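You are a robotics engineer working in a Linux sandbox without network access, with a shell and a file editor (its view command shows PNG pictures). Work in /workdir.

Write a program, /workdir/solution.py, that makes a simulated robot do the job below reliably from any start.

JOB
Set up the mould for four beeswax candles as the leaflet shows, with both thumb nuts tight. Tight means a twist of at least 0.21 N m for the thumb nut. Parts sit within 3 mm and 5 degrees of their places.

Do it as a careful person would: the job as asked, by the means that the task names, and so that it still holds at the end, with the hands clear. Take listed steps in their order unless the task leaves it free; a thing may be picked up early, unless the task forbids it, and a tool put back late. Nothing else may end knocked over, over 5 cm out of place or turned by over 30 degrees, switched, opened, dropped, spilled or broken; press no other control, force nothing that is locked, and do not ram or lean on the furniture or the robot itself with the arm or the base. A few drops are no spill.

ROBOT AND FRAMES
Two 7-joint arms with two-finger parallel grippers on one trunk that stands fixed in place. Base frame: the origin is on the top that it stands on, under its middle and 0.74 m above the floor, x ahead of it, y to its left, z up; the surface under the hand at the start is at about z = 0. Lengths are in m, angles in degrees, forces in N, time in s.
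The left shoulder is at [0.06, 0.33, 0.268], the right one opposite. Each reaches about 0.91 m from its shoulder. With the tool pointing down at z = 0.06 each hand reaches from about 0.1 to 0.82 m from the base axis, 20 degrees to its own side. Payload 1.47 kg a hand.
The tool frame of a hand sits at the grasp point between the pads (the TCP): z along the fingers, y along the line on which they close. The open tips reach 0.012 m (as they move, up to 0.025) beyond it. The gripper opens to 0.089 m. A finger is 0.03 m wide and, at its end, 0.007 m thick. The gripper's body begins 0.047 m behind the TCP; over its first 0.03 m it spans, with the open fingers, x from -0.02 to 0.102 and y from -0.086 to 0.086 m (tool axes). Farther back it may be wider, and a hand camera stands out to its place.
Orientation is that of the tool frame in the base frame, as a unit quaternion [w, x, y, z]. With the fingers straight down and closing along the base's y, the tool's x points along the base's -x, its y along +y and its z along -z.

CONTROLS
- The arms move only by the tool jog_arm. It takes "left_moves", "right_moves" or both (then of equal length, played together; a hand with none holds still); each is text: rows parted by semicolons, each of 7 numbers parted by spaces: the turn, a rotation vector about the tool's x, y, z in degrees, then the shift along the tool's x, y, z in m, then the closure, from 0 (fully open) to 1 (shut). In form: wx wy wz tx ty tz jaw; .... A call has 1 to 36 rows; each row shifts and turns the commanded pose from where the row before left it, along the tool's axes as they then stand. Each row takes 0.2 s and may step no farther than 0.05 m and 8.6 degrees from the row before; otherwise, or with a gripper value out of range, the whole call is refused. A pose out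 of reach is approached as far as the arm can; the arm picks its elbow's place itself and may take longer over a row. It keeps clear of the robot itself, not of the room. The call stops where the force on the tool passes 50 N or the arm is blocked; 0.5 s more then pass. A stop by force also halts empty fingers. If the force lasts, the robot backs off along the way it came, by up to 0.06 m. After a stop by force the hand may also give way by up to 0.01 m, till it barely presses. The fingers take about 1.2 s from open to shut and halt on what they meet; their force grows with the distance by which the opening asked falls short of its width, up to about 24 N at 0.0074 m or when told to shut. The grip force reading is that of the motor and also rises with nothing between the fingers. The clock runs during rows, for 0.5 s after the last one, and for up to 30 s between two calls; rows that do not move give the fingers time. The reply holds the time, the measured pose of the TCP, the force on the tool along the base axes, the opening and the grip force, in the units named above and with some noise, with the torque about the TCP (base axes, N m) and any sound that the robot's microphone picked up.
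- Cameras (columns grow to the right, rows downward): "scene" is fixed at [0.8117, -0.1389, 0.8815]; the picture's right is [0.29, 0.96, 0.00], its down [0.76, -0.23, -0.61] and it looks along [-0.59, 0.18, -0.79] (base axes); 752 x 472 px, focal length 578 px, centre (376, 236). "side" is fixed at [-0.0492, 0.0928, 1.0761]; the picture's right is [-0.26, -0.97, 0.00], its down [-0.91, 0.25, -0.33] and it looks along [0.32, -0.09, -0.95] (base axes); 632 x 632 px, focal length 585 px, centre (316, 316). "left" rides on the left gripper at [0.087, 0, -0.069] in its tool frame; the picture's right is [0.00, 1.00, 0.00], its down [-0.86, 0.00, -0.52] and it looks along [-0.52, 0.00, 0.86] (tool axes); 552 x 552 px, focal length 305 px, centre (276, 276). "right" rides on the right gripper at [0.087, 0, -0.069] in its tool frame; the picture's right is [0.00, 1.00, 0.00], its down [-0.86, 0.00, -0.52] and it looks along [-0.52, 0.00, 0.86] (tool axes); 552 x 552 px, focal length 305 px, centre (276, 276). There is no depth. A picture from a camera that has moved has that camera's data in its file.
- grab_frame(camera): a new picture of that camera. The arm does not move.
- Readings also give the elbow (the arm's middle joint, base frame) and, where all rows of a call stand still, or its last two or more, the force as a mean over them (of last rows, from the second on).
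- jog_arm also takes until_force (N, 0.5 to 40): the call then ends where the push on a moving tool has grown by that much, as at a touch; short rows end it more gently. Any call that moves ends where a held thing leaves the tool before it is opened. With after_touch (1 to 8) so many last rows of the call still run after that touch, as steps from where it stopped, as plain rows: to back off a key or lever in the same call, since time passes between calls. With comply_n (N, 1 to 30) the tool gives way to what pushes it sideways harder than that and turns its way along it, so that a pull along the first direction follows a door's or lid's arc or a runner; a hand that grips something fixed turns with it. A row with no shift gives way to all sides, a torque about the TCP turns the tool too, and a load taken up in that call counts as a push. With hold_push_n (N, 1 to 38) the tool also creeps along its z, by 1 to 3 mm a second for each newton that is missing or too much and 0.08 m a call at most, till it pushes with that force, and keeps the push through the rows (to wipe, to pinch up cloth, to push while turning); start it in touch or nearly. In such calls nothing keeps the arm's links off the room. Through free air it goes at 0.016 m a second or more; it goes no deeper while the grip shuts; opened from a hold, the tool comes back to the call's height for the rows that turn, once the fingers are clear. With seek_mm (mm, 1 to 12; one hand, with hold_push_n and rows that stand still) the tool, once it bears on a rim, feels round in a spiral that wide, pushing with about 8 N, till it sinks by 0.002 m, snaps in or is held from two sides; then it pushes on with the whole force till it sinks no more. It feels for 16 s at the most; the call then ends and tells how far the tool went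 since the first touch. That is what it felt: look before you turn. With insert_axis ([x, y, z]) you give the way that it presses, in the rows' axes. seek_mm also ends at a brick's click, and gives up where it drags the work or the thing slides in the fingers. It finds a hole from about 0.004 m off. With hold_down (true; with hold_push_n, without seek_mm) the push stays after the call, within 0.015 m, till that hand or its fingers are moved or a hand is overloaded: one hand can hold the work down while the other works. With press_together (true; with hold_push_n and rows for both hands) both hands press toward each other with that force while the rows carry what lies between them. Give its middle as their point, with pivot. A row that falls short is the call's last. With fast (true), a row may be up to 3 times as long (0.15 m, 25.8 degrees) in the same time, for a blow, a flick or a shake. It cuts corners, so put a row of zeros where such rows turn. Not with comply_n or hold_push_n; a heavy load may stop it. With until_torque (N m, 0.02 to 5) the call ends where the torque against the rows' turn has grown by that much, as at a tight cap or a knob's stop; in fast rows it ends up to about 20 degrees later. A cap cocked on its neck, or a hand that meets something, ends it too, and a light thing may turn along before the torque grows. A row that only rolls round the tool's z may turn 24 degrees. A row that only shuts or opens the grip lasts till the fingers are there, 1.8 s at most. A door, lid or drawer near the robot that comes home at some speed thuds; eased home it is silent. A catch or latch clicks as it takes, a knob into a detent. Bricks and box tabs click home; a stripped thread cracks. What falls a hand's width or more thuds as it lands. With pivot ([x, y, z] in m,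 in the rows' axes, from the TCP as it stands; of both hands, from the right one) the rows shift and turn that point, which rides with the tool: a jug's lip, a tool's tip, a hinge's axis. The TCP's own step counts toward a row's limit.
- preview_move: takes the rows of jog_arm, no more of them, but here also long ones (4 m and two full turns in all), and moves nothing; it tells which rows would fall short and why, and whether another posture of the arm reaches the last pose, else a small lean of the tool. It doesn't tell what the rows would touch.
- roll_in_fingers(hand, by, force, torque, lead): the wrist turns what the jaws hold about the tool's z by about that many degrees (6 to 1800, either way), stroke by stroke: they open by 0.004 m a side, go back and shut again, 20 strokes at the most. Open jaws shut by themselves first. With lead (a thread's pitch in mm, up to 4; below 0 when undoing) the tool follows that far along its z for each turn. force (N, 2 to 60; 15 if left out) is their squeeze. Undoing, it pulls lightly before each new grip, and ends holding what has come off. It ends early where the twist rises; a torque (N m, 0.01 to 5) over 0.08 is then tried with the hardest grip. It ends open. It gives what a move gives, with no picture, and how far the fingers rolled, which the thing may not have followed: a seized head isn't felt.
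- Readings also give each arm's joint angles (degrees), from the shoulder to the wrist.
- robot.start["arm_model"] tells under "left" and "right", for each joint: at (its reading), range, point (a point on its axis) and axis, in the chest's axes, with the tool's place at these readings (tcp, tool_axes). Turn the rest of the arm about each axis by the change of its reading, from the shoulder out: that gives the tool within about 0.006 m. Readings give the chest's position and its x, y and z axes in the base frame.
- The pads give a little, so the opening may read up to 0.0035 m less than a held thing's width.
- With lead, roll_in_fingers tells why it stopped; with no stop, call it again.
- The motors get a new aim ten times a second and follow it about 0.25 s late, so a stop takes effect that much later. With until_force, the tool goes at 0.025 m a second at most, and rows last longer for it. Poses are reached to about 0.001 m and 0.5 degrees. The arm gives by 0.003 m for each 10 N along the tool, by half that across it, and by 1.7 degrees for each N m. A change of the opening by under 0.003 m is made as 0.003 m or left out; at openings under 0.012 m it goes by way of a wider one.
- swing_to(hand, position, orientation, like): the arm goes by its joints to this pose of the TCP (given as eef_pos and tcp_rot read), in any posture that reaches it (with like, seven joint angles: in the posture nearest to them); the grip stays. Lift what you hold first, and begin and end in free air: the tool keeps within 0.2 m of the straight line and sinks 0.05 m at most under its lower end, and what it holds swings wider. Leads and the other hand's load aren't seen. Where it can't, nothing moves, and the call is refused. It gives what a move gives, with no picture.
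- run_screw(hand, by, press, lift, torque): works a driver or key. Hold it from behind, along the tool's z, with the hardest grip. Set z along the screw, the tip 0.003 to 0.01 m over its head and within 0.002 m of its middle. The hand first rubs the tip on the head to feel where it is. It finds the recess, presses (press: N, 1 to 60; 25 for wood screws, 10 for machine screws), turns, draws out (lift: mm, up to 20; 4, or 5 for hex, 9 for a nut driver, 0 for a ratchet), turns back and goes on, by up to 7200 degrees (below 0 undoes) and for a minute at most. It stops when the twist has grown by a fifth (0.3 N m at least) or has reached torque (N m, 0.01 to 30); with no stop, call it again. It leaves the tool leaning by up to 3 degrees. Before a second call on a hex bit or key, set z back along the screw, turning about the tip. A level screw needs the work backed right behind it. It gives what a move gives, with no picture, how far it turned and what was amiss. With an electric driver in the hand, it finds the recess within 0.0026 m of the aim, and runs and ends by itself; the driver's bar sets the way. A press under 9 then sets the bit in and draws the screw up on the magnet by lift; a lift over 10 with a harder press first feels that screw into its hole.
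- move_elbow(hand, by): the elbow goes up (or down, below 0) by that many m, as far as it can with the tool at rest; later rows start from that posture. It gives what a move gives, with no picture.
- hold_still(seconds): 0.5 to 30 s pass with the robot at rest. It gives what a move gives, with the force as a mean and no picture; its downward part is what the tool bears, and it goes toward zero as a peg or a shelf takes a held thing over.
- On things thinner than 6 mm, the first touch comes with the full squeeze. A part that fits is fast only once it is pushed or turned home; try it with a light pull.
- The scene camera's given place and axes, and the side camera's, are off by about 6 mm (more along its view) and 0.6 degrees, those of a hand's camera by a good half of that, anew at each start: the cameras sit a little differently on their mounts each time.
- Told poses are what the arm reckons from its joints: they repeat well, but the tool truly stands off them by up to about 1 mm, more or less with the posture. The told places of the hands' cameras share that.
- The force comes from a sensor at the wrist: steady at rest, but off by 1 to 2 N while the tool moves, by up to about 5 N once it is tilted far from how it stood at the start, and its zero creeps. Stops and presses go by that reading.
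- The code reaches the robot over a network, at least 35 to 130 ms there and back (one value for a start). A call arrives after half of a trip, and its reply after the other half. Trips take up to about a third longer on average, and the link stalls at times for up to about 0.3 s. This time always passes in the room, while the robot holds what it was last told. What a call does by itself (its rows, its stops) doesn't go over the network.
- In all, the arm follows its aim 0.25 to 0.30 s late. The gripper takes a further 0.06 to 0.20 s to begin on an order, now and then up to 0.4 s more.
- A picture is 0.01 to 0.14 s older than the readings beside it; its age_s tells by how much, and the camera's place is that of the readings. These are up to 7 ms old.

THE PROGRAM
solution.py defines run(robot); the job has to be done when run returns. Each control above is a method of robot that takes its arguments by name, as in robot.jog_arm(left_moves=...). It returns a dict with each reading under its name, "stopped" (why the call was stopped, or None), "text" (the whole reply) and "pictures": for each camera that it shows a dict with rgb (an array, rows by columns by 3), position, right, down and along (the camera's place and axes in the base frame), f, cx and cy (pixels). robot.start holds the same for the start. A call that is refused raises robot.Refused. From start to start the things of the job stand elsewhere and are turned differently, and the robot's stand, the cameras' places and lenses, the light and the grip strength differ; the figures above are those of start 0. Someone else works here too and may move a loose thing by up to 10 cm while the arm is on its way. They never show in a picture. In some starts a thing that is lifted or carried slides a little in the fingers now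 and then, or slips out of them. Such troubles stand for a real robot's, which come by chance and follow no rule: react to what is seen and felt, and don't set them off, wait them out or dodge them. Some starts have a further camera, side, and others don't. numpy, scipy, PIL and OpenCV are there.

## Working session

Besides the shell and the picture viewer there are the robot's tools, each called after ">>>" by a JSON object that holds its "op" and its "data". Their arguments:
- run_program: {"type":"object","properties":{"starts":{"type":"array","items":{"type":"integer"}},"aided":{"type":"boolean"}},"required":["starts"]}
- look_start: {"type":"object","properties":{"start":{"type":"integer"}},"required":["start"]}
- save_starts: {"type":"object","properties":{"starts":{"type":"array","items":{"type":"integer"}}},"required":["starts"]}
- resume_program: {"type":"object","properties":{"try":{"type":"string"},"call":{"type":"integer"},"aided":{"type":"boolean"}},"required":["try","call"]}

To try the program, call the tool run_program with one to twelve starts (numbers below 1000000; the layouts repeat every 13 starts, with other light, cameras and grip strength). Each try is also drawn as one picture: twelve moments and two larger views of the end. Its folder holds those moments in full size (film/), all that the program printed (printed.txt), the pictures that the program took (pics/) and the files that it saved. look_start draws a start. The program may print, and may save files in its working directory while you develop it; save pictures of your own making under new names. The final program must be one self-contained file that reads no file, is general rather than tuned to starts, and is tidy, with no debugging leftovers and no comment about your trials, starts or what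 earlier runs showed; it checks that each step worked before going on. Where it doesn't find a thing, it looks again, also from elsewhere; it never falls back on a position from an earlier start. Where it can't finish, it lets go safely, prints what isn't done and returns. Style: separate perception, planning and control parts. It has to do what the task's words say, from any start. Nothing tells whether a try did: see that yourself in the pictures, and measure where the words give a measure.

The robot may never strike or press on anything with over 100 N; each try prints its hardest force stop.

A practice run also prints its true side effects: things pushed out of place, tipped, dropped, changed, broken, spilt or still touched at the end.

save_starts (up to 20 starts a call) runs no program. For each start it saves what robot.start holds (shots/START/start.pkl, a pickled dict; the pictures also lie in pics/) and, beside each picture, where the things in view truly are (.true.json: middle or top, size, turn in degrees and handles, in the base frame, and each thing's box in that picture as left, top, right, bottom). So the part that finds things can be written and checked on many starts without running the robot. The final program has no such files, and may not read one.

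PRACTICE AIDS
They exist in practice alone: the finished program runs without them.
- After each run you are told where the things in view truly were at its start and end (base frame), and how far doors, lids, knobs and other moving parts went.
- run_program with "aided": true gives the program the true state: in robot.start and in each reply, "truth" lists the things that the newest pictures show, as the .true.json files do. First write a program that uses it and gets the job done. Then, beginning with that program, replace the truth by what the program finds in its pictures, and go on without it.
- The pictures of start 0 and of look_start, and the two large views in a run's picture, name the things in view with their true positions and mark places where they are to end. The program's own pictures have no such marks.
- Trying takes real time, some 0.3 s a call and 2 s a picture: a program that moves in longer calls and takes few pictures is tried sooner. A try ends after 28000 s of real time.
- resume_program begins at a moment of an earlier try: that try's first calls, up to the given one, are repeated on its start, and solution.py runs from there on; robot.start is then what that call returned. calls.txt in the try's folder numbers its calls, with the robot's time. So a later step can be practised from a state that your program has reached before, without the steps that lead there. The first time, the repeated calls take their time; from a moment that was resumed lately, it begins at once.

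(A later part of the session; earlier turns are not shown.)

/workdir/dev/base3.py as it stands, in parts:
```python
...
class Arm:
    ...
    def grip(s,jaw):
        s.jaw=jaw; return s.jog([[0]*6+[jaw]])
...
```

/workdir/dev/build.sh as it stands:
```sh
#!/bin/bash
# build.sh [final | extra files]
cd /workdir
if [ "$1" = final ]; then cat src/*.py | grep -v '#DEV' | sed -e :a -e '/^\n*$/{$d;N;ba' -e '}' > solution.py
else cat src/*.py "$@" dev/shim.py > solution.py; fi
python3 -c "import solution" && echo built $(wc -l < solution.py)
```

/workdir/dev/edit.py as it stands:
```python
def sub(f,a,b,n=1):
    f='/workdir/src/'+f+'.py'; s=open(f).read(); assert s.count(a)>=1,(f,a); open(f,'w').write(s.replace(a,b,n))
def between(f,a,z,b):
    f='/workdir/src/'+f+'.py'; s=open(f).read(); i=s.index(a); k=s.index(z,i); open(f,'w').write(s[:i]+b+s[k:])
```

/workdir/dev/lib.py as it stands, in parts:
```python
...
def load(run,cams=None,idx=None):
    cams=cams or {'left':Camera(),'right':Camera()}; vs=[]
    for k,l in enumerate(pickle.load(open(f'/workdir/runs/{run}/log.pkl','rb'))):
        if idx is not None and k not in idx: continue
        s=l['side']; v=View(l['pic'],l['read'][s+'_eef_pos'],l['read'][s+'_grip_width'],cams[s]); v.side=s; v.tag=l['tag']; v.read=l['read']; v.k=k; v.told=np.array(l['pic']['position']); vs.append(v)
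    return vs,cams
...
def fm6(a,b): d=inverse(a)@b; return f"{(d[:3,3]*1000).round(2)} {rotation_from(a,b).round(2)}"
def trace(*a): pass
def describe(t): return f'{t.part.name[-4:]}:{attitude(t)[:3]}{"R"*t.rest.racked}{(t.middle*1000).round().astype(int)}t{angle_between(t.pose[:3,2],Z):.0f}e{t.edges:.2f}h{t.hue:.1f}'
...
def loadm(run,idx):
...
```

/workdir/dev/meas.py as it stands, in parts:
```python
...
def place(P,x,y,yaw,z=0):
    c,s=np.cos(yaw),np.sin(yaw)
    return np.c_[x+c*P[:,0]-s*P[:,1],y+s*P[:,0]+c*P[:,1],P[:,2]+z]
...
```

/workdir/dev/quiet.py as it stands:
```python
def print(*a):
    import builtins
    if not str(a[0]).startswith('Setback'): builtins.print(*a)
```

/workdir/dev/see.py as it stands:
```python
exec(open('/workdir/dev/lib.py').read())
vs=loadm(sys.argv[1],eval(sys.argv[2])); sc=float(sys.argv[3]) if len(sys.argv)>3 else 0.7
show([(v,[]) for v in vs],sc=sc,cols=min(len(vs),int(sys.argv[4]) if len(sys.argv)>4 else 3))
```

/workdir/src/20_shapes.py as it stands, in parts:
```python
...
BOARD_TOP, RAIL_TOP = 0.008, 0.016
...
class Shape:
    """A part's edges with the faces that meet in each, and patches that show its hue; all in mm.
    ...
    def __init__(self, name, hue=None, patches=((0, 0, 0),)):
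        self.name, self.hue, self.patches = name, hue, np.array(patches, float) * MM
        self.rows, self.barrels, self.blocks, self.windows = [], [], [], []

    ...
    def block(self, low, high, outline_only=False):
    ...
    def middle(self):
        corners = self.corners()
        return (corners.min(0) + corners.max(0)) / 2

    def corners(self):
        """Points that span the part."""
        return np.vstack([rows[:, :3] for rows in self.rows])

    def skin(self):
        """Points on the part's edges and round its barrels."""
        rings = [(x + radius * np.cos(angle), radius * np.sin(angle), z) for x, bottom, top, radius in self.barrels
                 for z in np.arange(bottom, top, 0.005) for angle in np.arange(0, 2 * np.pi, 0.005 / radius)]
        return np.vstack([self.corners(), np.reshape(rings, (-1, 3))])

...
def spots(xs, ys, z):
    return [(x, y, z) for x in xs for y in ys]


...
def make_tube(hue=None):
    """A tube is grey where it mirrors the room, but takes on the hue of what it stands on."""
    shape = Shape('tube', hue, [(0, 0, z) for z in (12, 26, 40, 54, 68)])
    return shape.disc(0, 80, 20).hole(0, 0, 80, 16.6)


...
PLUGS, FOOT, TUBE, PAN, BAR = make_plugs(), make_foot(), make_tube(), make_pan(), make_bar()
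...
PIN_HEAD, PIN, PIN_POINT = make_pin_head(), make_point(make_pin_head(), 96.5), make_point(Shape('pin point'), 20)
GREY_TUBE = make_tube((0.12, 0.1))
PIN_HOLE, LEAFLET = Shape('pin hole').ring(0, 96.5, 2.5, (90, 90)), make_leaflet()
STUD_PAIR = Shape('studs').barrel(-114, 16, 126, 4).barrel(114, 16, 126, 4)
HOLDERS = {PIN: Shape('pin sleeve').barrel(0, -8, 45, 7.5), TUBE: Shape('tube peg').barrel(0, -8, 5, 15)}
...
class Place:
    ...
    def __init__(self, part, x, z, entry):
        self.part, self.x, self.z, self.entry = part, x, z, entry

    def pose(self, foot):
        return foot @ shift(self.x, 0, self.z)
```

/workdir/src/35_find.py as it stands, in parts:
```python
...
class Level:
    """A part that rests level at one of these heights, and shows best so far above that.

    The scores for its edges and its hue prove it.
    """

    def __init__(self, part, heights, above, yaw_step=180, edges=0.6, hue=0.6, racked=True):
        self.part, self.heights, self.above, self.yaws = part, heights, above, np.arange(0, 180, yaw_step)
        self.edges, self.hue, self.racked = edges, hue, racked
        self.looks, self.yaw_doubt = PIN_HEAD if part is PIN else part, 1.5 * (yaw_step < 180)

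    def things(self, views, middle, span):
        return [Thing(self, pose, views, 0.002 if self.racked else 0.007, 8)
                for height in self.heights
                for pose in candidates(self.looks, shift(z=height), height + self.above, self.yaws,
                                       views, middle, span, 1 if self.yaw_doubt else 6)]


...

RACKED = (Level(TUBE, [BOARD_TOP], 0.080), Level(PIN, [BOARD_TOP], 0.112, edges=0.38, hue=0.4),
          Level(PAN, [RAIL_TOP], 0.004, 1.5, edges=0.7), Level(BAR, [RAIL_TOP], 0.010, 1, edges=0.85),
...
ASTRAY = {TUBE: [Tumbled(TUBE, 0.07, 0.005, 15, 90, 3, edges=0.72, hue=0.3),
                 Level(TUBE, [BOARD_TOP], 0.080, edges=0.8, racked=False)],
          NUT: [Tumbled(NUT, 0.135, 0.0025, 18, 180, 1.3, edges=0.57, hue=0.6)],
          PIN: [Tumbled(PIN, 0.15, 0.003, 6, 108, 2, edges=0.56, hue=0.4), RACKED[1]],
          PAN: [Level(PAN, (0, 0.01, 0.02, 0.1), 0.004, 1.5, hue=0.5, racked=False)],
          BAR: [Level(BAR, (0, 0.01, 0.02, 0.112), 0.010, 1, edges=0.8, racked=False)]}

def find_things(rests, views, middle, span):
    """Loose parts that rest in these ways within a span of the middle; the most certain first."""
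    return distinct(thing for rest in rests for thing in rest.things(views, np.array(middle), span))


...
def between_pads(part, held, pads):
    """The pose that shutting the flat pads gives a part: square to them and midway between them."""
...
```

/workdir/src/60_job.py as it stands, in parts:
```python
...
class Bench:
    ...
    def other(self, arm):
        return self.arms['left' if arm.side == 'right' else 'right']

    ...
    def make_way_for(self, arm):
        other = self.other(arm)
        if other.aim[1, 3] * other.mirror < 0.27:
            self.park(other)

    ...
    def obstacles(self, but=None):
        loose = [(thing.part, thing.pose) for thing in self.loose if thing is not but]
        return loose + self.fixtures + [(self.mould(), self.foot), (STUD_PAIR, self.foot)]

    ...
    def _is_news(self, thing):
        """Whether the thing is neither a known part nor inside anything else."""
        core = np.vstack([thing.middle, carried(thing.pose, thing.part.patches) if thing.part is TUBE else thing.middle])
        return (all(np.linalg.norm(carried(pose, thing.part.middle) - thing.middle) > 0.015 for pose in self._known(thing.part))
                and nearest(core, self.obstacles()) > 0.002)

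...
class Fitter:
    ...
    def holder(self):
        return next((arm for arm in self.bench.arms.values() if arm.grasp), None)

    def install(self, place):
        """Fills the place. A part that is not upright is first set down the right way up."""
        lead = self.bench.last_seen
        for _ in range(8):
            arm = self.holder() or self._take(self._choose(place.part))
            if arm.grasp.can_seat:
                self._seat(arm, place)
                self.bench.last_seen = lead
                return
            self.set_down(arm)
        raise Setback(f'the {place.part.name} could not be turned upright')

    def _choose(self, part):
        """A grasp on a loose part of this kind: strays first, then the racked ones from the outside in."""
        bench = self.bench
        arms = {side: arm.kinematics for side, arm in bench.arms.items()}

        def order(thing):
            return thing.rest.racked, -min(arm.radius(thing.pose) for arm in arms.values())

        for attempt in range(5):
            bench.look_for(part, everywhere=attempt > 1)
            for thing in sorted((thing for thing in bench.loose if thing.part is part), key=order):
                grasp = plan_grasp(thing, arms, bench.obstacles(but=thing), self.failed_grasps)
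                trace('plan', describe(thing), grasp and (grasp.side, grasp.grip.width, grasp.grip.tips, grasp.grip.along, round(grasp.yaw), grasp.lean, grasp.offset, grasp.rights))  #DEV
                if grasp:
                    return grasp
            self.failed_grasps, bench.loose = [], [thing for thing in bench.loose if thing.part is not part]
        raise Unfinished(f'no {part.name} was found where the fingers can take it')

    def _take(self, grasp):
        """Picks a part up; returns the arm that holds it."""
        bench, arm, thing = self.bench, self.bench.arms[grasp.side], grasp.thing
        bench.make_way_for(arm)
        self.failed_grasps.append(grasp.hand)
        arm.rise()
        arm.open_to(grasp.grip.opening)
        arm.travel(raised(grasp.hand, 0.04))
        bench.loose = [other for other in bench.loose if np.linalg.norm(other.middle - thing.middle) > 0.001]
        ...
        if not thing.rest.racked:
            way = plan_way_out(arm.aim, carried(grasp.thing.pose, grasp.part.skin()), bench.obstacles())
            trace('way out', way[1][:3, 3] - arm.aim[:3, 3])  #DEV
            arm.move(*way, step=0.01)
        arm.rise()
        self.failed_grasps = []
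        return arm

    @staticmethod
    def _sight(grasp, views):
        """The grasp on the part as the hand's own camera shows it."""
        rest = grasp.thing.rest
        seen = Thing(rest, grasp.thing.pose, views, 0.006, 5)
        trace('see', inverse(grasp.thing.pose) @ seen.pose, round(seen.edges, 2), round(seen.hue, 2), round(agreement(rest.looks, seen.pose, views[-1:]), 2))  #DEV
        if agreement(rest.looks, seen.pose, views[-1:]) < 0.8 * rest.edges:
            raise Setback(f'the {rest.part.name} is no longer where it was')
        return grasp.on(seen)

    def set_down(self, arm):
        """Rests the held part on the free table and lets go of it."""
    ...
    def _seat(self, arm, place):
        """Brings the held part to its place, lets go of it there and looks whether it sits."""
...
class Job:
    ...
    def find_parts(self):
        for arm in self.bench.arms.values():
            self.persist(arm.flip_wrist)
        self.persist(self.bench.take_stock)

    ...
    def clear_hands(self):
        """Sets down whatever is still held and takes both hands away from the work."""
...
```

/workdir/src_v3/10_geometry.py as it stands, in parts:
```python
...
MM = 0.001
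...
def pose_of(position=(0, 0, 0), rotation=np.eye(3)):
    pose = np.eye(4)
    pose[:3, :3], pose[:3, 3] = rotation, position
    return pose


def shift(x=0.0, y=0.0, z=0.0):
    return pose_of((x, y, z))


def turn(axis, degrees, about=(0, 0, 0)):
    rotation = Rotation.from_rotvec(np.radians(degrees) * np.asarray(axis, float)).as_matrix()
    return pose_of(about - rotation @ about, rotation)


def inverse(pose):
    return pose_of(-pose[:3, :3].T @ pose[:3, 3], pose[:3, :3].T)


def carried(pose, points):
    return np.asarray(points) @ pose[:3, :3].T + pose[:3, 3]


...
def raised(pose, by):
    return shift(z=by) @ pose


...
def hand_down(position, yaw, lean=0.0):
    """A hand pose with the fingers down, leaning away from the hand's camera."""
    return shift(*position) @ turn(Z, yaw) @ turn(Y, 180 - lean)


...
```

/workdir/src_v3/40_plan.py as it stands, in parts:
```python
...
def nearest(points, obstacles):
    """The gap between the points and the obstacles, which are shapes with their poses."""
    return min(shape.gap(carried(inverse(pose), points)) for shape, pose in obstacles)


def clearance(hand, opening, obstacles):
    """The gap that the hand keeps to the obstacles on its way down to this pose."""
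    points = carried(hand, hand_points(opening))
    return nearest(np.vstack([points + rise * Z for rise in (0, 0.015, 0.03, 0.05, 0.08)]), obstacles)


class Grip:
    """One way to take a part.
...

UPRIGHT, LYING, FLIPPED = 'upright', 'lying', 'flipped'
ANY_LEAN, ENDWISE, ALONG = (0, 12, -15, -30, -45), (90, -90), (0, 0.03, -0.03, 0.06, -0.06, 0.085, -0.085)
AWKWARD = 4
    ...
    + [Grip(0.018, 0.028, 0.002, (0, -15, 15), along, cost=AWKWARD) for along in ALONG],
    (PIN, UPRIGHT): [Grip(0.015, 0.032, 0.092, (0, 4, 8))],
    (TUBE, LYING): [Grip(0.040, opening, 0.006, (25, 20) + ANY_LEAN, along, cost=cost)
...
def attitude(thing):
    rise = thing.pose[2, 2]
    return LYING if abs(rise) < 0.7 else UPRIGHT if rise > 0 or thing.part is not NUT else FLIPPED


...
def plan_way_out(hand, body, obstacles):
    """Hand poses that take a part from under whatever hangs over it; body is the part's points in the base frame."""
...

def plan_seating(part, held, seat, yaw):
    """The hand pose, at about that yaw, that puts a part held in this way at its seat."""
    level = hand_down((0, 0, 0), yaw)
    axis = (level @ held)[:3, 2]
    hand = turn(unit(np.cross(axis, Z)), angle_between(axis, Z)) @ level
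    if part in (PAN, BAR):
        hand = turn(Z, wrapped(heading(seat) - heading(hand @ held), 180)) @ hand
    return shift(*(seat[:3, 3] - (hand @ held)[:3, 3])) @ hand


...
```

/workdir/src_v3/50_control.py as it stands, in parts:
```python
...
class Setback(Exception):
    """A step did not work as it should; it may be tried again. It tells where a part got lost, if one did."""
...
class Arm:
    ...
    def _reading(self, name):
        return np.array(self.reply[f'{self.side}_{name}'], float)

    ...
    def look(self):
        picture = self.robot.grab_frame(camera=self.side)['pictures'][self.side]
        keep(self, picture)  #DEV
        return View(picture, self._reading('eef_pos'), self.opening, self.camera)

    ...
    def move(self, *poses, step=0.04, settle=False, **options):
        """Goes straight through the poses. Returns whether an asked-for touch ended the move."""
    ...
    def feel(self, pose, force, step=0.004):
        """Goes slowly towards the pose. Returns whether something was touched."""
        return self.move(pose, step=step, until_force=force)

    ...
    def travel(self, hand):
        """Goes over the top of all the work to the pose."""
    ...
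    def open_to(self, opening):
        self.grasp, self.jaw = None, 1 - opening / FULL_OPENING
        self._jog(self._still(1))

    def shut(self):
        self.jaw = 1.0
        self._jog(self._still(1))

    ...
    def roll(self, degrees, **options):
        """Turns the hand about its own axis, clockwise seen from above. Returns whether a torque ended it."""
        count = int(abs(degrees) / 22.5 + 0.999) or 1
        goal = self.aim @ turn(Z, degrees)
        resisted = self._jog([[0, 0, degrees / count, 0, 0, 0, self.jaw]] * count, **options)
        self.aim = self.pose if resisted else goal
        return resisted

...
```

```bash
cd /workdir && python3 dev/see.py 044_start46 "[57,58,59]" 0.9 3; python3 - <<'E'
import json
for t in json.load(open('/workdir/shots/0/pics/000_scene.true.json'))['things']:
    if 'bar' in t['name'] or 'pan' in t['name']: print({k:v for k,v in t.items() if k!='box'})
E
cat src/10_geometry.py | sed -n 1,98p
```

```text
{'name': 'pouring pan', 'centre': [0.343, 0.335, 0.025], 'size': [0.258, 0.054, 0.017], 'yaw': -82.0, 'tilt': 0, 'foot_top_z': [0.016, 0.033]}
{'name': 'wick bar', 'centre': [0.272, 0.324, 0.021], 'size': [0.258, 0.018, 0.01], 'yaw': -82.0, 'tilt': 0, 'foot_top_z': [0.016, 0.026]}
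{'name': 'mould pan board', 'centre': [0.284, 0.326, 0.008], 'size': [0.28, 0.22, 0.016], 'yaw': -82.0, 'tilt': 0, 'foot_top_z': [0.0, 0.016]}
"""Sets up the four-candle mould: tubes, pouring pan, thumb nuts, wick bar and wick pins."""
import copy
from itertools import product

import cv2
import numpy as np
from scipy.ndimage import gaussian_filter1d, maximum_filter
from scipy.spatial.transform import Rotation

# ======================================================================================
# Geometry. Poses are 4 x 4 matrices, lengths are in m and angles in degrees.
# ======================================================================================
MM = 0.001
X, Y, Z = np.eye(3)


def pose_of(position=(0, 0, 0), rotation=np.eye(3)):
    pose = np.eye(4)
    pose[:3, :3], pose[:3, 3] = rotation, position
    return pose


def shift(x=0.0, y=0.0, z=0.0):
    return pose_of((x, y, z))


def turn(axis, degrees, about=(0, 0, 0)):
    rotation = Rotation.from_rotvec(np.radians(degrees) * np.asarray(axis, float)).as_matrix()
    return pose_of(about - rotation @ about, rotation)


def inverse(pose):
    return pose_of(-pose[:3, :3].T @ pose[:3, 3], pose[:3, :3].T)


def carried(pose, points):
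    return np.asarray(points) @ pose[:3, :3].T + pose[:3, 3]


def nudges(steps, about):
    """Poses for rows of (shift, rotation vector in degrees), turning about a point."""
    steps = np.atleast_2d(steps)
    poses = np.tile(np.eye(4), (len(steps), 1, 1))
    poses[:, :3, :3] = Rotation.from_rotvec(np.radians(steps[:, 3:6])).as_matrix()
    poses[:, :3, 3] = steps[:, :3] + about - poses[:, :3, :3] @ about
    return poses


def unit(vectors):
    return vectors / np.maximum(np.linalg.norm(vectors, axis=-1, keepdims=True), 1e-12)


def wrapped(degrees, period=360):
    return (degrees + period / 2) % period - period / 2


def heading(pose):
    return np.degrees(np.arctan2(pose[1, 0], pose[0, 0]))


def angle_between(a, b):
    return np.degrees(np.arccos(np.clip(unit(a) @ unit(b), -1, 1)))


def rotation_from(a, b):
    """The rotation vector, in a's axes, that turns pose a into pose b."""
    return np.degrees(Rotation.from_matrix(a[:3, :3].T @ b[:3, :3]).as_rotvec())


def distance(a, b):
    return np.linalg.norm(a[:3, 3] - b[:3, 3])


def level_distance(a, b):
    return np.linalg.norm(a[:2, 3] - b[:2, 3])


def raised(pose, by):
    return shift(z=by) @ pose


def at_height(pose, z):
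    return raised(pose, z - pose[2, 3])


def hand_down(position, yaw, lean=0.0):
    """A hand pose with the fingers down, leaning away from the hand's camera."""
    return shift(*position) @ turn(Z, yaw) @ turn(Y, 180 - lean)


def hand_yaw(pose):
    return np.degrees(np.arctan2(-pose[0, 1], pose[1, 1]))


def finger_reach(opening):
    """How far the finger tips reach beyond the TCP."""
    return np.sqrt(0.055 ** 2 - (opening / 2 - 0.009) ** 2) - 0.030
```

View /workdir/v/a.png

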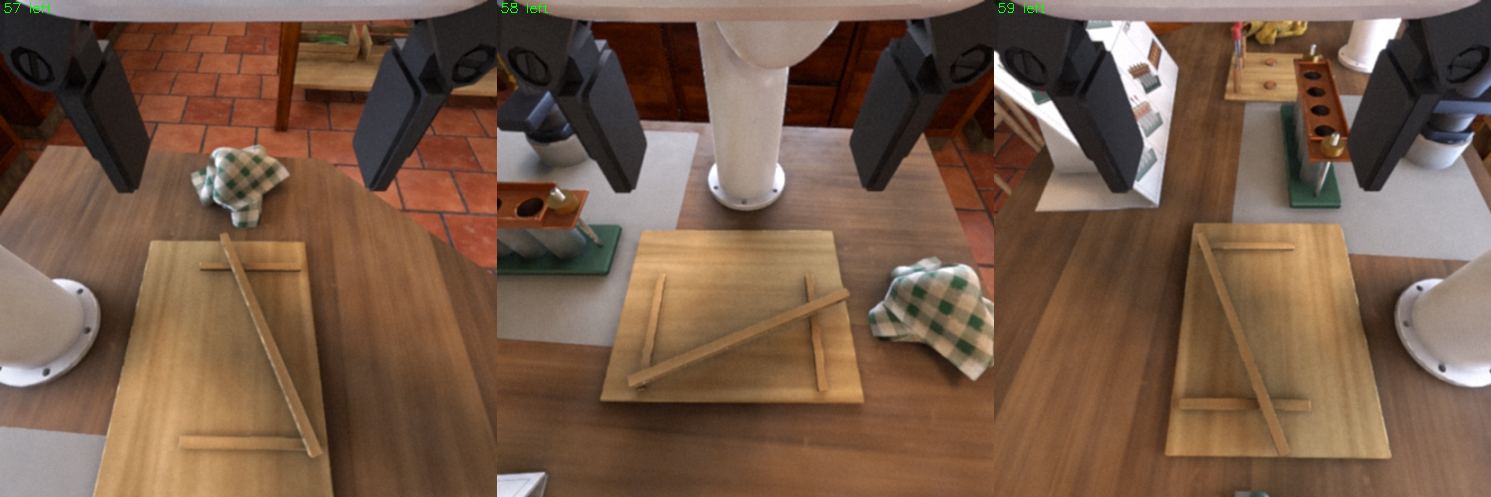

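```bash
cd /workdir && grep -h "SETBACK.*slipped" runs/*/trace.txt | grep -v injected | sed 's/.*SETBACK the //' | sort | uniq -c; grep -l "pouring pan slipped" runs/*/trace.txt | tr '\n' ' '; cat > /tmp/e.py <<'E'
exec(open('/workdir/dev/edit.py').read())
sub('20_shapes','''GREY_TUBE = make_tube((0.12, 0.1))
''','''GREY_TUBE = make_tube((0.12, 0.1))
BAR_ON_EDGE = Shape('wick bar', BAR.hue, spots(range(-96, 97, 16), (0,), 18)).block((-129, -5, 0), (129, 5, 18))
''')
sub('35_find','''    def __init__(self, part, heights, above, yaw_step=180, edges=0.6, hue=0.6, racked=True):
        self.part, self.heights, self.above, self.yaws = part, heights, above, np.arange(0, 180, yaw_step)
        self.edges, self.hue, self.racked = edges, hue, racked
        self.looks, self.yaw_doubt = PIN_HEAD if part is PIN else part, 1.5 * (yaw_step < 180)
''','''    def __init__(self, part, heights, above, yaw_step=180, edges=0.6, hue=0.6, racked=True, looks=None):
        self.part, self.heights, self.above, self.yaws = part, heights, above, np.arange(0, 180, yaw_step)
        self.edges, self.hue, self.racked = edges, hue, racked
        self.looks, self.yaw_doubt = looks or part, 1.5 * (yaw_step < 180)
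''')
sub('35_find','''Level(PIN, [BOARD_TOP], 0.112, edges=0.38, hue=0.4),''','''Level(PIN, [BOARD_TOP], 0.112, edges=0.38, hue=0.4, looks=PIN_HEAD),''')
sub('35_find','''          BAR: [Level(BAR, (0, 0.01, 0.02, 0.112), 0.010, 1, edges=0.8, racked=False)]}''',
'''          BAR: [Level(BAR, (0, 0.01, 0.02, 0.112), 0.010, 1, edges=0.8, racked=False),
                Level(BAR, (0, 0.008, 0.016, 0.112), 0.018, 1, edges=0.8, racked=False, looks=BAR_ON_EDGE)]}''')
sub('40_plan','''UPRIGHT, LYING, FLIPPED = 'upright', 'lying', 'flipped'
''','''UPRIGHT, LYING, FLIPPED, ON_EDGE = 'upright', 'lying', 'flipped', 'on edge'
''')
sub('40_plan','''    (PIN, UPRIGHT): [''','''    (BAR, ON_EDGE): [Grip(0.010, 0.024, 0.0135, (0, -15, 15), along) for along in ALONG[:5]],
    (PIN, UPRIGHT): [''')
sub('40_plan','''    rise = thing.pose[2, 2]
''','''    if thing.rest.looks is BAR_ON_EDGE:
        return ON_EDGE
    rise = thing.pose[2, 2]
''')
sub('40_plan','''def plan_seating(''','''def plan_toppling(grasp, obstacles):
    """The hand pose, to the freer side of the grasp, on the way to which a finger tips a bar on its edge over."""
    def room(change):
        body = carried(change @ grasp.thing.pose, BAR_ON_EDGE.corners())
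        return min(clearance(change @ grasp.hand, grasp.grip.opening, obstacles), nearest(body, obstacles))

    return max((shift(*side * grasp.hand[:3, 1] + 0.002 * Z) for side in (0.024, -0.024)), key=room) @ grasp.hand


def plan_seating(''')
between('60_job','''    def install(self, place):''','''    def _choose(self''','''    def install(self, place):
        """Fills the place. A part that is not upright is first set the right way up."""
        lead = self.bench.last_seen
        for _ in range(12):
            arm = self.holder()
            if arm is None:
                grasp = self._choose(place.part)
                (self._topple if grasp.attitude == ON_EDGE else self._take)(self.bench.arms[grasp.side], grasp)
            elif not arm.grasp.can_seat:
                self.set_down(arm)
            else:
                self._seat(arm, place)
                self.bench.last_seen = lead
                return
        raise Setback(f'the {place.part.name} could not be turned upright')

''')
between('60_job','''    def _take(self, grasp):''','''    @staticmethod
    def _sight''','''    def _reach_for(self, arm, grasp):
        """Brings the open fingers round the part; returns the grasp on the part as it is seen from there."""
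        bench, thing = self.bench, grasp.thing
        bench.make_way_for(arm)
        self.failed_grasps.append(grasp.hand)
        arm.rise()
        arm.open_to(grasp.grip.opening)
        arm.travel(raised(grasp.hand, 0.04))
        bench.loose = [other for other in bench.loose if np.linalg.norm(other.middle - thing.middle) > 0.001]
        bench.last_seen = thing.middle
        views = [arm.look()]
        grasp = self._sight(grasp, views)
        arm.move(raised(grasp.hand, 0.03))
        if arm.feel(grasp.hand, 5, 0.005):
            if arm.aim[2, 3] > grasp.hand[2, 3] + 0.005:
                raise Setback(f'the fingers met something above the {thing.part.name}')
            arm.move(raised(arm.aim, 0.001))
        return self._sight(grasp, views + [arm.look()])

    def _topple(self, arm, grasp):
        """Tips the bar from its edge onto its face."""
        grasp = self._reach_for(arm, grasp)
        arm.move(grasp.hand)
        arm.feel(plan_toppling(grasp, self.bench.obstacles()), 5, 0.003)
        trace('toppled', grasp.hand, arm.pose)  #DEV
        arm.rise()

    def _take(self, arm, grasp):
        """Picks a part up."""
        grasp = self._reach_for(arm, grasp)
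        hand, thing = arm.pose, grasp.thing
        arm.shut()
        trace('took', thing.part.name, arm.side, arm.pose, round(arm.opening / MM, 1), arm._reading('grip_force'))  #DEV
        if not -min(0.004, 0.8 * grasp.grip.width) < arm.opening - grasp.grip.width < 0.004:
            arm.open_to(grasp.grip.opening)
            raise Setback(f'the fingers missed the {thing.part.name}')
        arm.grasp, arm.held = grasp, inverse(hand) @ thing.pose
        if grasp.can_seat:
            arm.held = between_pads(thing.part, arm.held, grasp.pads)
        if not thing.rest.racked:
            way = plan_way_out(arm.aim, carried(thing.pose, thing.part.skin()), self.bench.obstacles())
            trace('way out', way[1][:3, 3] - arm.aim[:3, 3])  #DEV
            arm.move(*way, step=0.01)
        arm.rise()
        self.failed_grasps = []

''')
E
python3 /tmp/e.py; cat > /tmp/a.py <<'E'
exec(open('/workdir/dev/lib.py').read())
import time
for run,k,at in(('044_start46',59,(.31,.35)),('044_start46',68,(.31,.24)),('044_start46',71,(.47,.39)),('044_start46',74,(.36,.01)),('044_start46',80,(.29,-.26)),('044_start46',2,(.27,.27)),('043_start46',78,(.27,.27)),('043_start46',101,(.31,.24))):
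    vs=loadm(run,range(k-2,k+1)); t=time.time()
    print(k,[[describe(t) for t in find_things([r],vs,at,(.2,.2))[:2]] for r in ASTRAY[BAR]],round(time.time()-t))
L=pickle.load(open('runs/044_start46/log.pkl','rb'))
for k in (53,54,57):
    v,=loadm('044_start46',[k]); print(fm6(pose_of(v.read['left_eef_pos'],Rotation.from_quat(np.roll(v.read['left_tcp_rot'],-1)).as_matrix()),v.hand))
E
python3 /tmp/a.py
```

```text
     12 thumb nut slipped out of the fingers
     10 tube slipped out of the fingers
      2 wick bar slipped out of the fingers
      3 wick pin slipped out of the fingers
runs/040_start24/trace.txt runs/040_start26/trace.txt runs/040_start28/trace.txt runs/040_start29/trace.txt runs/040_start31/trace.txt 59 [[' bar:upr[175 334   4]t6e0.37h1.0', ' bar:upr[317 345  27]t2e0.34h1.0'], [' bar:on [319 349  20]t2e1.06h0.9', ' bar:on [381 333  -6]t1e0.80h1.0']] 31
68 [[' bar:upr[173 328  -1]t11e0.40h1.0', ' bar:upr[316 348  28]t8e0.39h1.0'], [' bar:on [319 349  20]t2e1.15h0.9', ' bar:on [387 288 110]t8e0.34h0.9']] 30
71 [[' bar:upr[553 364  -3]t9e0.35h1.0', ' bar:upr[434 395 120]t8e0.25h0.9'], [' bar:on [379 344  -3]t8e0.84h0.8', ' bar:on [316 349  18]t9e0.81h0.8']] 29
74 [[' bar:upr[348  55  -5]t4e0.46h0.9', ' bar:upr[351  18   8]t9e0.41h0.9'], [' bar:on [342  36  12]t8e0.53h0.5', ' bar:on [375  -2 119]t5e0.39h0.9']] 29
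80 [[' bar:upr[ 254 -320    4]t6e0.29h0.9', ' bar:upr[ 477 -124    8]t9e0.27h0.9'], [' bar:on [ 418 -223  121]t7e0.43h0.8', ' bar:on [ 485 -125   10]t8e0.57h0.0']] 29
2 [[' bar:upr[304 343  19]t0e1.17h1.0', ' bar:upr[353 262 110]t9e0.25h0.9'], [' bar:on [379 325  19]t4e0.66h0.9', ' bar:on [302 342   2]t7e0.51h1.0']] 27
78 [[' bar:upr[288 331  20]t1e1.17h1.0', ' bar:upr[369 261 115]t8e0.24h0.9'], [' bar:on [382 336  -6]t7e0.78h0.9', ' bar:on [379 326  21]t1e0.67h0.9']] 30
101 [[' bar:upr[287 331  20]t3e1.14h1.0', ' bar:upr[400 298 121]t7e0.31h0.9'], [' bar:on [393 330  -3]t11e0.88h0.9', ' bar:on [388 327  19]t5e0.59h0.9']] 31
[0. 0. 0.] [-0.14 -0.14 -0.06]
[0. 0. 0.] [-0.05 -0.1  -0.07]
[0. 0. 0.] [ 0.13  0.01 -0.07]
```

```bash
cd /workdir && cat > /tmp/e.py <<'E'
exec(open('/workdir/dev/edit.py').read())
sub('35_find','''0.018, 1, edges=0.8, racked=False, looks=BAR_ON_EDGE)''','''0.018, 1, edges=0.93, racked=False, looks=BAR_ON_EDGE)''')
sub('60_job','''                and nearest(core, self.obstacles()) > 0.002)''','''                and nearest(core, self.obstacles()) > 0.002 and thing.middle[2] > 0.001)''')
E
python3 /tmp/e.py; grep -n " CK " runs/044_start46/trace.txt | tail -3; cat dev/ck.py
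```

```text
85:t1126 p52 CK 4 7
90:t1206 p52 CK 5 7
100:t1230 p56 CK 6 7
import sys,pickle,re,numpy as np
run,k=sys.argv[1],int(sys.argv[2]); c=pickle.load(open(f'/workdir/runs/{run}/ck.pkl','rb'))[k]
if len(sys.argv)>3: exec(sys.argv[3])
open('/workdir/dev/state.py','w').write(f'\nRESUME={pickle.dumps(c)!r}\n')
print(c['t'],c['built'],c['steps']); print(''.join(l[:90] for l in open(f'/workdir/runs/{run}/calls.txt') if f" {c['t']:.1f}" in l[:30]))
```

```bash
cd /workdir && python3 dev/ck.py 044_start46 6 && dev/build.sh dev/state.py dev/quiet.py
```

```text
1229.5 [0, 1, 2, 3, 4, 5, 6] 3
745 1229.5 s swing_to

built 1985
```

>>> {"op": "resume_program", "data": {"try": "044_start46", "call": 745}}

```text
start 46: the program ran to its end; ended at 1476 s after 145 calls; force stops 0; side effects: none; picture: runs/045_start46/film.png
truly, at the start (base frame, m): mould foot middle [0.217, 0.025, 0.063], turned -87.0 degrees; mould tube middle [0.208, -0.18, 0.048], turned -90.0 degrees; wick pin middle [0.358, -0.156, 0.065], turned -90.0 degrees; mould tube middle [0.208, -0.28, 0.048], turned -90.0 degrees; wick pin middle [0.358, -0.206, 0.065], turned -90.0 degrees; mould tube middle [0.288, -0.18, 0.048], turned -90.0 degrees; wick pin middle [0.357, -0.255, 0.065], turned -90.0 degrees; mould tube middle [0.288, -0.28, 0.048], turned -90.0 degrees; wick pin middle [0.357, -0.306, 0.065], turned -90.0 degrees; pouring pan middle [0.336, 0.333, 0.025], turned -86.0 degrees; wick bar middle [0.264, 0.329, 0.021], turned -86.0 degrees; thumb nut middle [0.201, 0.375, 0.015], turned -86.0 degrees; thumb nut middle [0.207, 0.275, 0.015], turned -86.0 degrees; mould leaflet middle [0.577, -0.032, 0.133], turned -83.0 degrees; mould tube board middle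 [0.273, -0.23, 0.027], turned -90.0 degrees; mould pan board middle [0.276, 0.33, 0.008], turned -86.0 degrees
truly, at the end (base frame, m): mould foot middle [0.217, 0.026, 0.063], turned -87.0 degrees; mould tube middle [0.218, 0.002, 0.056], turned 138.0 degrees; wick pin middle [0.221, -0.047, 0.083], turned -87.0 degrees; mould tube middle [0.222, -0.047, 0.056], turned 176.0 degrees; wick pin middle [0.219, 0.001, 0.083], turned -101.0 degrees; mould tube middle [0.213, 0.098, 0.056], turned -22.0 degrees; wick pin middle [0.217, 0.049, 0.083], turned -87.0 degrees; mould tube middle [0.216, 0.05, 0.056], turned 167.0 degrees; wick pin middle [0.214, 0.098, 0.084], turned -86.0 degrees; pouring pan middle [0.217, 0.027, 0.105], turned -86.0 degrees; wick bar middle [0.218, 0.025, 0.117], turned -87.0 degrees; thumb nut middle [0.211, 0.14, 0.107], turned -171.0 degrees; thumb nut middle [0.433, 0.135, 0.007], turned 131.0 degrees; yellow t-shirt middle [0.287, -0.485, 0.033], its own corners (two of the hem, then the upper outer ends) [[0.29, -0.551, 0.002], [0.292, -0.495, 0.001], [0.385, -0.457, 0.001], [0.209, -0.543, 0.006]], the middle of its top edge [0.293, -0.403, 0.002], 20% lying open; mould pan board middle [0.276, 0.33, 0.008], turned -86.0 degrees; mould tube board middle [0.273, -0.23, 0.027], turned -90.0 degrees
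The mould is set up.
end t 1476.4
```

```bash
cd /workdir && grep -v "DETOUR\|NO VIEW\|lined\|hold" runs/045_start46/trace.txt | head -16 | cut -c1-170; grep -c . runs/045_start46/trace.txt
```

```text
t0 p-1 CK 0 7
t1247 p2 search wick bar [0.31 0.33]  bar:upr[305 344  20]t6e1.15h1.0  bar:on [389 334  13]t14e0.93h0.8
t1289 p5 closer wick bar [0.31 0.34 0.02]  bar:upr[305 344  21]t0e1.09h1.0
t1289 p5 plan  bar:upr[305 344  21]t0e1.09h1.0 [left 0.018 0.001 0 180 0 0 False]
t1308 p6 see <-0.3 0.7 0.4|-0.1 -0.6 -0.1> 1.19 1 1.19
t1311 p7 see <-0.1 -0.1 -0.2|-0.2 0.0 -0.0> 1.19 0.99 1.19
t1313 p7 took wick bar left <304.3 343.5 42.3|-90.8 -154.8 -0.2> 18 23.0
t1313 p7 way out [0.   0.   0.01]
t1320 p8 mould <-0.9 -1.6 0.0|0.0 0.0 -0.2> 0.74
t1322 p9 mould <-0.2 -0.4 0.0|0.0 0.0 0.2> 0.9
t1326 p9 entry True <-0.6 -0.4 -2.1|0.0 -0.1 0.1>
t1327 p10 mould <-0.1 0.4 0.0|0.0 0.0 0.1> 0.89
t1331 p10 entry True <-0.9 0.0 -1.9|-0.1 -0.0 0.1>
t1332 p11 mould <0.2 -0.1 0.0|0.0 0.0 -0.0> 0.88
t1336 p11 entry True <-0.5 -0.1 -2.7|0.3 0.1 0.1>
t1337 p12 mould <-0.2 -0.0 0.0|0.0 0.0 -0.1> 0.92
89
```

```bash
cd /workdir && cat > /tmp/e.py <<'E'
exec(open('/workdir/dev/edit.py').read())
sub('35_find','''    """A part that rests level at one of these heights, and shows best so far above that.
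''','''    """A part that rests level, or within a tilt, at one of these heights, and shows best so far above that.
''')
sub('35_find','''racked=True, looks=None):''','''racked=True, looks=None, tilt=8):''')
sub('35_find','''        self.edges, self.hue, self.racked = edges, hue, racked
''','''        self.edges, self.hue, self.racked, self.tilt = edges, hue, racked, tilt
''')
sub('35_find','''0.002 if self.racked else 0.007, 8)''','''0.002 if self.racked else 0.007, self.tilt)''')
sub('35_find','''racked=False, looks=BAR_ON_EDGE)''','''racked=False, looks=BAR_ON_EDGE, tilt=3)''')
E
python3 /tmp/e.py; cat > /tmp/a.py <<'E'
exec(open('/workdir/dev/lib.py').read())
for run,k,at,s in(('044_start46',59,(.31,.35),.2),('044_start46',71,(.47,.39),.2),('043_start46',101,(.31,.24),.2),('045_start46',2,(.31,.33),.2),('045_start46',5,(.36,.34),.065)):
    vs=loadm(run,range(k-2,k+1))
    print(k,[describe(t) for t in find_things(ASTRAY[BAR][1:],vs,at,(s,s))[:2]])
E
python3 /tmp/a.py; cat > dev/f.py <<'E'
def experiment(j,robot):
    j.find_parts(); b=j.bench; f=j.fitter
    for n in range(4):
        for _ in range(8):
            try:
                g=f._choose(BAR); arm=b.arms[g.side]
                if g.attitude==ON_EDGE: f._topple(arm,g); continue
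                f._take(arm,g); break
            except Setback as s:
                trace('SETBACK',s)
                if s.lost_at is not None: b.last_seen=s.lost_at
        if n==3: break
        spot=(0.45,0.40); yaw=-90
        try:
            hand=hand_down((*spot,0.2),yaw); arm.travel(hand)
            roll=max((72,-72),key=lambda r:(hand@turn(X,r))[0,2])
            p=hand_down((*spot,0.06),yaw)@turn(X,roll)
            arm.move(hand@turn(X,roll)); arm.move(raised(p,0.04)); arm.feel(p,4,0.005); trace('low',arm.pose)
            arm.open_to(0.03); arm.move(arm.aim@shift(z=-0.03)); arm.move(hand@turn(X,roll)); arm.move(hand)
        except Setback as s: trace('SETBACK',s); arm.grasp and arm.open_to(0.04)
        b.last_seen=np.array([*spot,0.01])
    if arm.grasp: f.set_down(arm)
    j.clear_hands()
E
dev/build.sh dev/quiet.py dev/f.py
```

```text
59 [' bar:on [319 349  20]t2e1.06h0.9', ' bar:on [381 336  -6]t1e0.80h0.9']
71 [' bar:on [380 340  -2]t5e0.85h0.8', ' bar:on [319 348  18]t1e0.75h0.8']
101 [' bar:on [393 327  -3]t7e0.84h0.9', ' bar:on [290 332  12]t6e0.70h1.0']
2 [' bar:on [381 335  -5]t2e0.80h1.0', ' bar:on [382 340  27]t1e0.75h0.9']
5 [' bar:on [380 344  -3]t5e0.71h0.9', ' bar:on [308 345  13]t7e0.69h1.0']
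built 2006
```

>>> {"op": "run_program", "data": {"starts": [44,47]}}

```text
start 44: the program ran to its end; ended at 327 s after 161 calls; force stops 0; side effects: none; picture: runs/046_start44/film.png
truly, at the start (base frame, m): mould foot middle [0.204, 0.029, 0.063], turned -91.0 degrees; mould tube middle [0.208, -0.18, 0.048], turned -90.0 degrees; wick pin middle [0.358, -0.156, 0.065], turned -90.0 degrees; mould tube middle [0.208, -0.28, 0.048], turned -90.0 degrees; wick pin middle [0.358, -0.206, 0.065], turned -90.0 degrees; mould tube middle [0.288, -0.18, 0.048], turned -90.0 degrees; wick pin middle [0.357, -0.255, 0.065], turned -90.0 degrees; mould tube middle [0.288, -0.28, 0.048], turned -90.0 degrees; wick pin middle [0.358, -0.306, 0.065], turned -90.0 degrees; pouring pan middle [0.328, 0.326, 0.025], turned -91.0 degrees; wick bar middle [0.256, 0.327, 0.021], turned -91.0 degrees; thumb nut middle [0.197, 0.377, 0.015], turned -91.0 degrees; thumb nut middle [0.196, 0.277, 0.015], turned -91.0 degrees; mould pan board middle [0.268, 0.326, 0.008], turned -91.0 degrees; mould leaflet middle [0.589, 0.037, 0.133], turned -92.0 degrees; mould tube board middle [0.273, -0.23, 0.027], turned -90.0 degrees
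truly, at the end (base frame, m): mould foot middle [0.204, 0.029, 0.063], turned -91.0 degrees; mould tube middle [0.208, -0.18, 0.048], turned -90.0 degrees; wick pin middle [0.358, -0.156, 0.065], turned -90.0 degrees; mould tube middle [0.208, -0.28, 0.048], turned -90.0 degrees; wick pin middle [0.358, -0.206, 0.065], turned -90.0 degrees; mould tube middle [0.288, -0.18, 0.048], turned -90.0 degrees; wick pin middle [0.357, -0.255, 0.065], turned -90.0 degrees; mould tube middle [0.288, -0.28, 0.048], turned -90.0 degrees; wick pin middle [0.358, -0.306, 0.065], turned -90.0 degrees; pouring pan middle [0.321, 0.325, 0.025], turned -87.0 degrees; wick bar middle [0.338, 0.028, 0.005], turned -91.0 degrees; thumb nut middle [0.197, 0.377, 0.015], turned -91.0 degrees; thumb nut middle [0.196, 0.277, 0.015], turned -91.0 degrees; yellow t-shirt middle [0.287, -0.485, 0.033], its own corners (two of the hem, then the upper outer ends) [[0.29, -0.551, 0.002], [0.292, -0.495, 0.001], [0.385, -0.457, 0.001], [0.209, -0.542, 0.006]], the middle of its top edge [0.293, -0.403, 0.002], 20% lying open; mould pan board middle [0.268, 0.326, 0.008], turned -91.0 degrees; mould tube board middle [0.273, -0.23, 0.027], turned -90.0 degrees
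end t 326.6

start 47: the program ran to its end; ended at 131 s after 101 calls; force stops 0; side effects: cm bar is still touched; picture: runs/046_start47/film.png
truly, at the start (base frame, m): mould foot middle [0.217, 0.024, 0.063], turned -89.0 degrees; mould tube middle [0.208, -0.18, 0.048], turned -90.0 degrees; wick pin middle [0.358, -0.156, 0.065], turned -90.0 degrees; mould tube middle [0.208, -0.28, 0.048], turned -90.0 degrees; wick pin middle [0.358, -0.206, 0.065], turned -90.0 degrees; mould tube middle [0.288, -0.18, 0.048], turned -90.0 degrees; wick pin middle [0.357, -0.255, 0.065], turned -90.0 degrees; mould tube middle [0.288, -0.28, 0.048], turned -90.0 degrees; wick pin middle [0.357, -0.306, 0.065], turned -90.0 degrees; pouring pan middle [0.34, 0.318, 0.025], turned -89.0 degrees; wick bar middle [0.268, 0.317, 0.021], turned -89.0 degrees; thumb nut middle [0.208, 0.367, 0.015], turned -89.0 degrees; thumb nut middle [0.209, 0.267, 0.015], turned -89.0 degrees; mould pan board middle [0.28, 0.318, 0.008], turned -89.0 degrees; mould tube board middle [0.273, -0.23, 0.027], turned -90.0 degrees; mould leaflet middle [0.582, -0.058, 0.133], turned -82.0 degrees
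truly, at the end (base frame, m): mould foot middle [0.217, 0.024, 0.063], turned -89.0 degrees; mould tube middle [0.208, -0.18, 0.048], turned -90.0 degrees; wick pin middle [0.358, -0.156, 0.065], turned -90.0 degrees; mould tube middle [0.208, -0.28, 0.048], turned -90.0 degrees; wick pin middle [0.358, -0.206, 0.065], turned -90.0 degrees; mould tube middle [0.288, -0.18, 0.048], turned -90.0 degrees; wick pin middle [0.357, -0.255, 0.065], turned -90.0 degrees; mould tube middle [0.288, -0.28, 0.048], turned -90.0 degrees; wick pin middle [0.357, -0.306, 0.065], turned -90.0 degrees; pouring pan middle [0.327, 0.317, 0.025], turned -82.0 degrees; wick bar middle [0.436, 0.399, 0.057], turned -90.0 degrees; thumb nut middle [0.207, 0.367, 0.015], turned -89.0 degrees; thumb nut middle [0.209, 0.267, 0.015], turned -89.0 degrees; mould pan board middle [0.28, 0.318, 0.008], turned -89.0 degrees; checked napkin middle [0.277, 0.571, 0.025], its own corners [[0.246, 0.574, 0.001], [0.306, 0.498, 0.005], [0.352, 0.575, 0.039], [0.188, 0.604, 0.002]], 20% lying open; yellow t-shirt middle [0.287, -0.485, 0.033], its own corners (two of the hem, then the upper outer ends) [[0.29, -0.551, 0.002], [0.292, -0.495, 0.001], [0.385, -0.457, 0.001], [0.209, -0.543, 0.006]], the middle of its top edge [0.293, -0.403, 0.002], 20% lying open
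The left hand could not be taken clear: the left arm was stopped: stopped in row 1 (left hand): the arm was blocked (hand on something outside); the commanded pose is now the measured one.
end t 131.3
```

```bash
cd /workdir && for s in 44 47; do echo == $s; grep -v "DETOUR\|NO VIEW\| see \| foot \|stock\|way out" runs/046_start$s/trace.txt | head -24 | cut -c1-200; done
```

```text
== 44
t73 p15 plan  bar:uprR[257 327  21]t0e1.07h1.0 [left 0.018 -0.005 0 180 0 0 False]
t93 p17 took wick bar left <256.8 326.6 36.3|-127.9 -126.5 -0.2> 17.8 27.5
t103 p17 low <449.6 399.7 59.3|82.3 82.4 59.7>
t106 p17 STOP left <422.0 399.7 69.0|82.5 82.5 59.5> stopped in row 1 (left hand): the arm was blocked (hand on something outside); the commanded pose is now the measured one
t106 p17 SETBACK the left arm was stopped: stopped in row 1 (left hand): the arm was blocked (hand on something outside); the commanded pose is now the measured one
t107 p17 STOP left <422.0 399.6 69.0|82.5 82.5 59.5> stopped in row 1 (left hand): the arm was blocked (hand on something outside); the commanded pose is now the measured one
t107 p17 SETBACK the left arm was stopped: stopped in row 1 (left hand): the arm was blocked (hand on something outside); the commanded pose is now the measured one
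t108 p17 STOP left <422.2 399.5 68.9|82.4 82.4 59.5> stopped in row 1 (left hand): the arm was blocked (hand on something outside); the commanded pose is now the measured one
t108 p17 SETBACK the left arm was stopped: stopped in row 1 (left hand): the arm was blocked (hand on something outside); the commanded pose is now the measured one
t109 p17 STOP left <422.2 399.5 68.8|82.4 82.4 59.5> stopped in row 1 (left hand): the arm was blocked (hand on something outside); the commanded pose is now the measured one
t109 p17 SETBACK the left arm was stopped: stopped in row 1 (left hand): the arm was blocked (hand on something outside); the commanded pose is now the measured one
t110 p17 STOP left <422.3 399.6 68.7|82.4 82.4 59.5> stopped in row 1 (left hand): the arm was blocked (hand on something outside); the commanded pose is now the measured one
t110 p17 SETBACK the left arm was stopped: stopped in row 1 (left hand): the arm was blocked (hand on something outside); the commanded pose is now the measured one
t111 p17 STOP left <422.2 399.4 68.7|82.5 82.5 59.5> stopped in row 1 (left hand): the arm was blocked (hand on something outside); the commanded pose is now the measured one
t111 p17 SETBACK the left arm was stopped: stopped in row 1 (left hand): the arm was blocked (hand on something outside); the commanded pose is now the measured one
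t112 p17 STOP left <422.3 399.4 68.7|82.5 82.5 59.5> stopped in row 1 (left hand): the arm was blocked (hand on something outside); the commanded pose is now the measured one
t112 p17 SETBACK the left arm was stopped: stopped in row 1 (left hand): the arm was blocked (hand on something outside); the commanded pose is now the measured one
t113 p17 STOP left <422.4 399.4 68.6|82.5 82.5 59.5> stopped in row 1 (left hand): the arm was blocked (hand on something outside); the commanded pose is now the measured one
t113 p17 SETBACK the left arm was stopped: stopped in row 1 (left hand): the arm was blocked (hand on something outside); the commanded pose is now the measured one
t115 p17 SOUND heard thud
t131 p20 closer wick bar [0.45 0.4  0.01]  bar:upr[438 403   5]t2e1.20h0.9  bar:on [453 424  19]t4e0.77h0.8
t131 p20 plan  bar:upr[438 403   5]t2e1.20h0.9 [left 0.018 0.001 0 180 0 0 False]
t155 p22 took wick bar left <438.9 402.9 26.1|-130.3 -121.9 1.2> 17.8 27.5
t166 p22 low <449.5 399.5 59.6|82.2 82.5 59.7>
== 47
t72 p15 plan  bar:uprR[269 316  21]t0e1.09h1.0 [left 0.018 -0.005 0 180 0 0 False]
t92 p17 took wick bar left <268.4 316.6 35.8|126.5 127.9 0.2> 17.9 27.6
t102 p17 low <449.4 400.1 60.5|82.5 82.7 59.5>
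t106 p17 STOP left <421.3 399.4 69.2|82.3 82.3 59.9> stopped in row 1 (left hand): the arm was blocked (hand on something outside); the commanded pose is now the measured one
t106 p17 SETBACK the left arm was stopped: stopped in row 1 (left hand): the arm was blocked (hand on something outside); the commanded pose is now the measured one
t107 p17 STOP left <421.3 399.3 69.2|82.3 82.3 59.9> stopped in row 1 (left hand): the arm was blocked (hand on something outside); the commanded pose is now the measured one
t107 p17 SETBACK the left arm was stopped: stopped in row 1 (left hand): the arm was blocked (hand on something outside); the commanded pose is now the measured one
t107 p17 STOP left <421.3 399.3 69.2|82.3 82.3 59.9> stopped in row 1 (left hand): the arm was blocked (hand on something outside); the commanded pose is now the measured one
t107 p17 SETBACK the left arm was stopped: stopped in row 1 (left hand): the arm was blocked (hand on something outside); the commanded pose is now the measured one
t108 p17 STOP left <421.3 399.3 69.2|82.3 82.1 60.0> stopped in row 1 (left hand): the arm was blocked (hand on something outside); the commanded pose is now the measured one
t108 p17 SETBACK the left arm was stopped: stopped in row 1 (left hand): the arm was blocked (hand on something outside); the commanded pose is now the measured one
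t108 p17 STOP left <421.3 399.3 69.2|82.3 82.1 60.0> stopped in row 1 (left hand): the arm was blocked (hand on something outside); the commanded pose is now the measured one
t108 p17 SETBACK the left arm was stopped: stopped in row 1 (left hand): the arm was blocked (hand on something outside); the commanded pose is now the measured one
t109 p17 STOP left <421.3 399.3 69.2|82.3 82.3 59.9> stopped in row 1 (left hand): the arm was blocked (hand on something outside); the commanded pose is now the measured one
t109 p17 SETBACK the left arm was stopped: stopped in row 1 (left hand): the arm was blocked (hand on something outside); the commanded pose is now the measured one
t110 p17 STOP left <421.3 399.3 69.2|82.3 82.3 59.9> stopped in row 1 (left hand): the arm was blocked (hand on something outside); the commanded pose is now the measured one
t110 p17 SETBACK the left arm was stopped: stopped in row 1 (left hand): the arm was blocked (hand on something outside); the commanded pose is now the measured one
t110 p17 STOP left <421.3 399.3 69.2|82.3 82.3 59.9> stopped in row 1 (left hand): the arm was blocked (hand on something outside); the commanded pose is now the measured one
t110 p17 SETBACK the left arm was stopped: stopped in row 1 (left hand): the arm was blocked (hand on something outside); the commanded pose is now the measured one
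t111 p17 STOP left <421.3 399.3 69.2|82.3 82.1 60.0> stopped in row 1 (left hand): the arm was blocked (hand on something outside); the commanded pose is now the measured one
t111 p17 SETBACK the left arm was stopped: stopped in row 1 (left hand): the arm was blocked (hand on something outside); the commanded pose is now the measured one
t111 p17 STOP left <421.3 399.3 69.2|82.3 82.1 60.0> stopped in row 1 (left hand): the arm was blocked (hand on something outside); the commanded pose is now the measured one
t111 p17 SETBACK the left arm was stopped: stopped in row 1 (left hand): the arm was blocked (hand on something outside); the commanded pose is now the measured one
t112 p17 STOP left <421.3 399.3 69.2|82.3 82.1 60.0> stopped in row 1 (left hand): the arm was blocked (hand on something outside); the commanded pose is now the measured one
```

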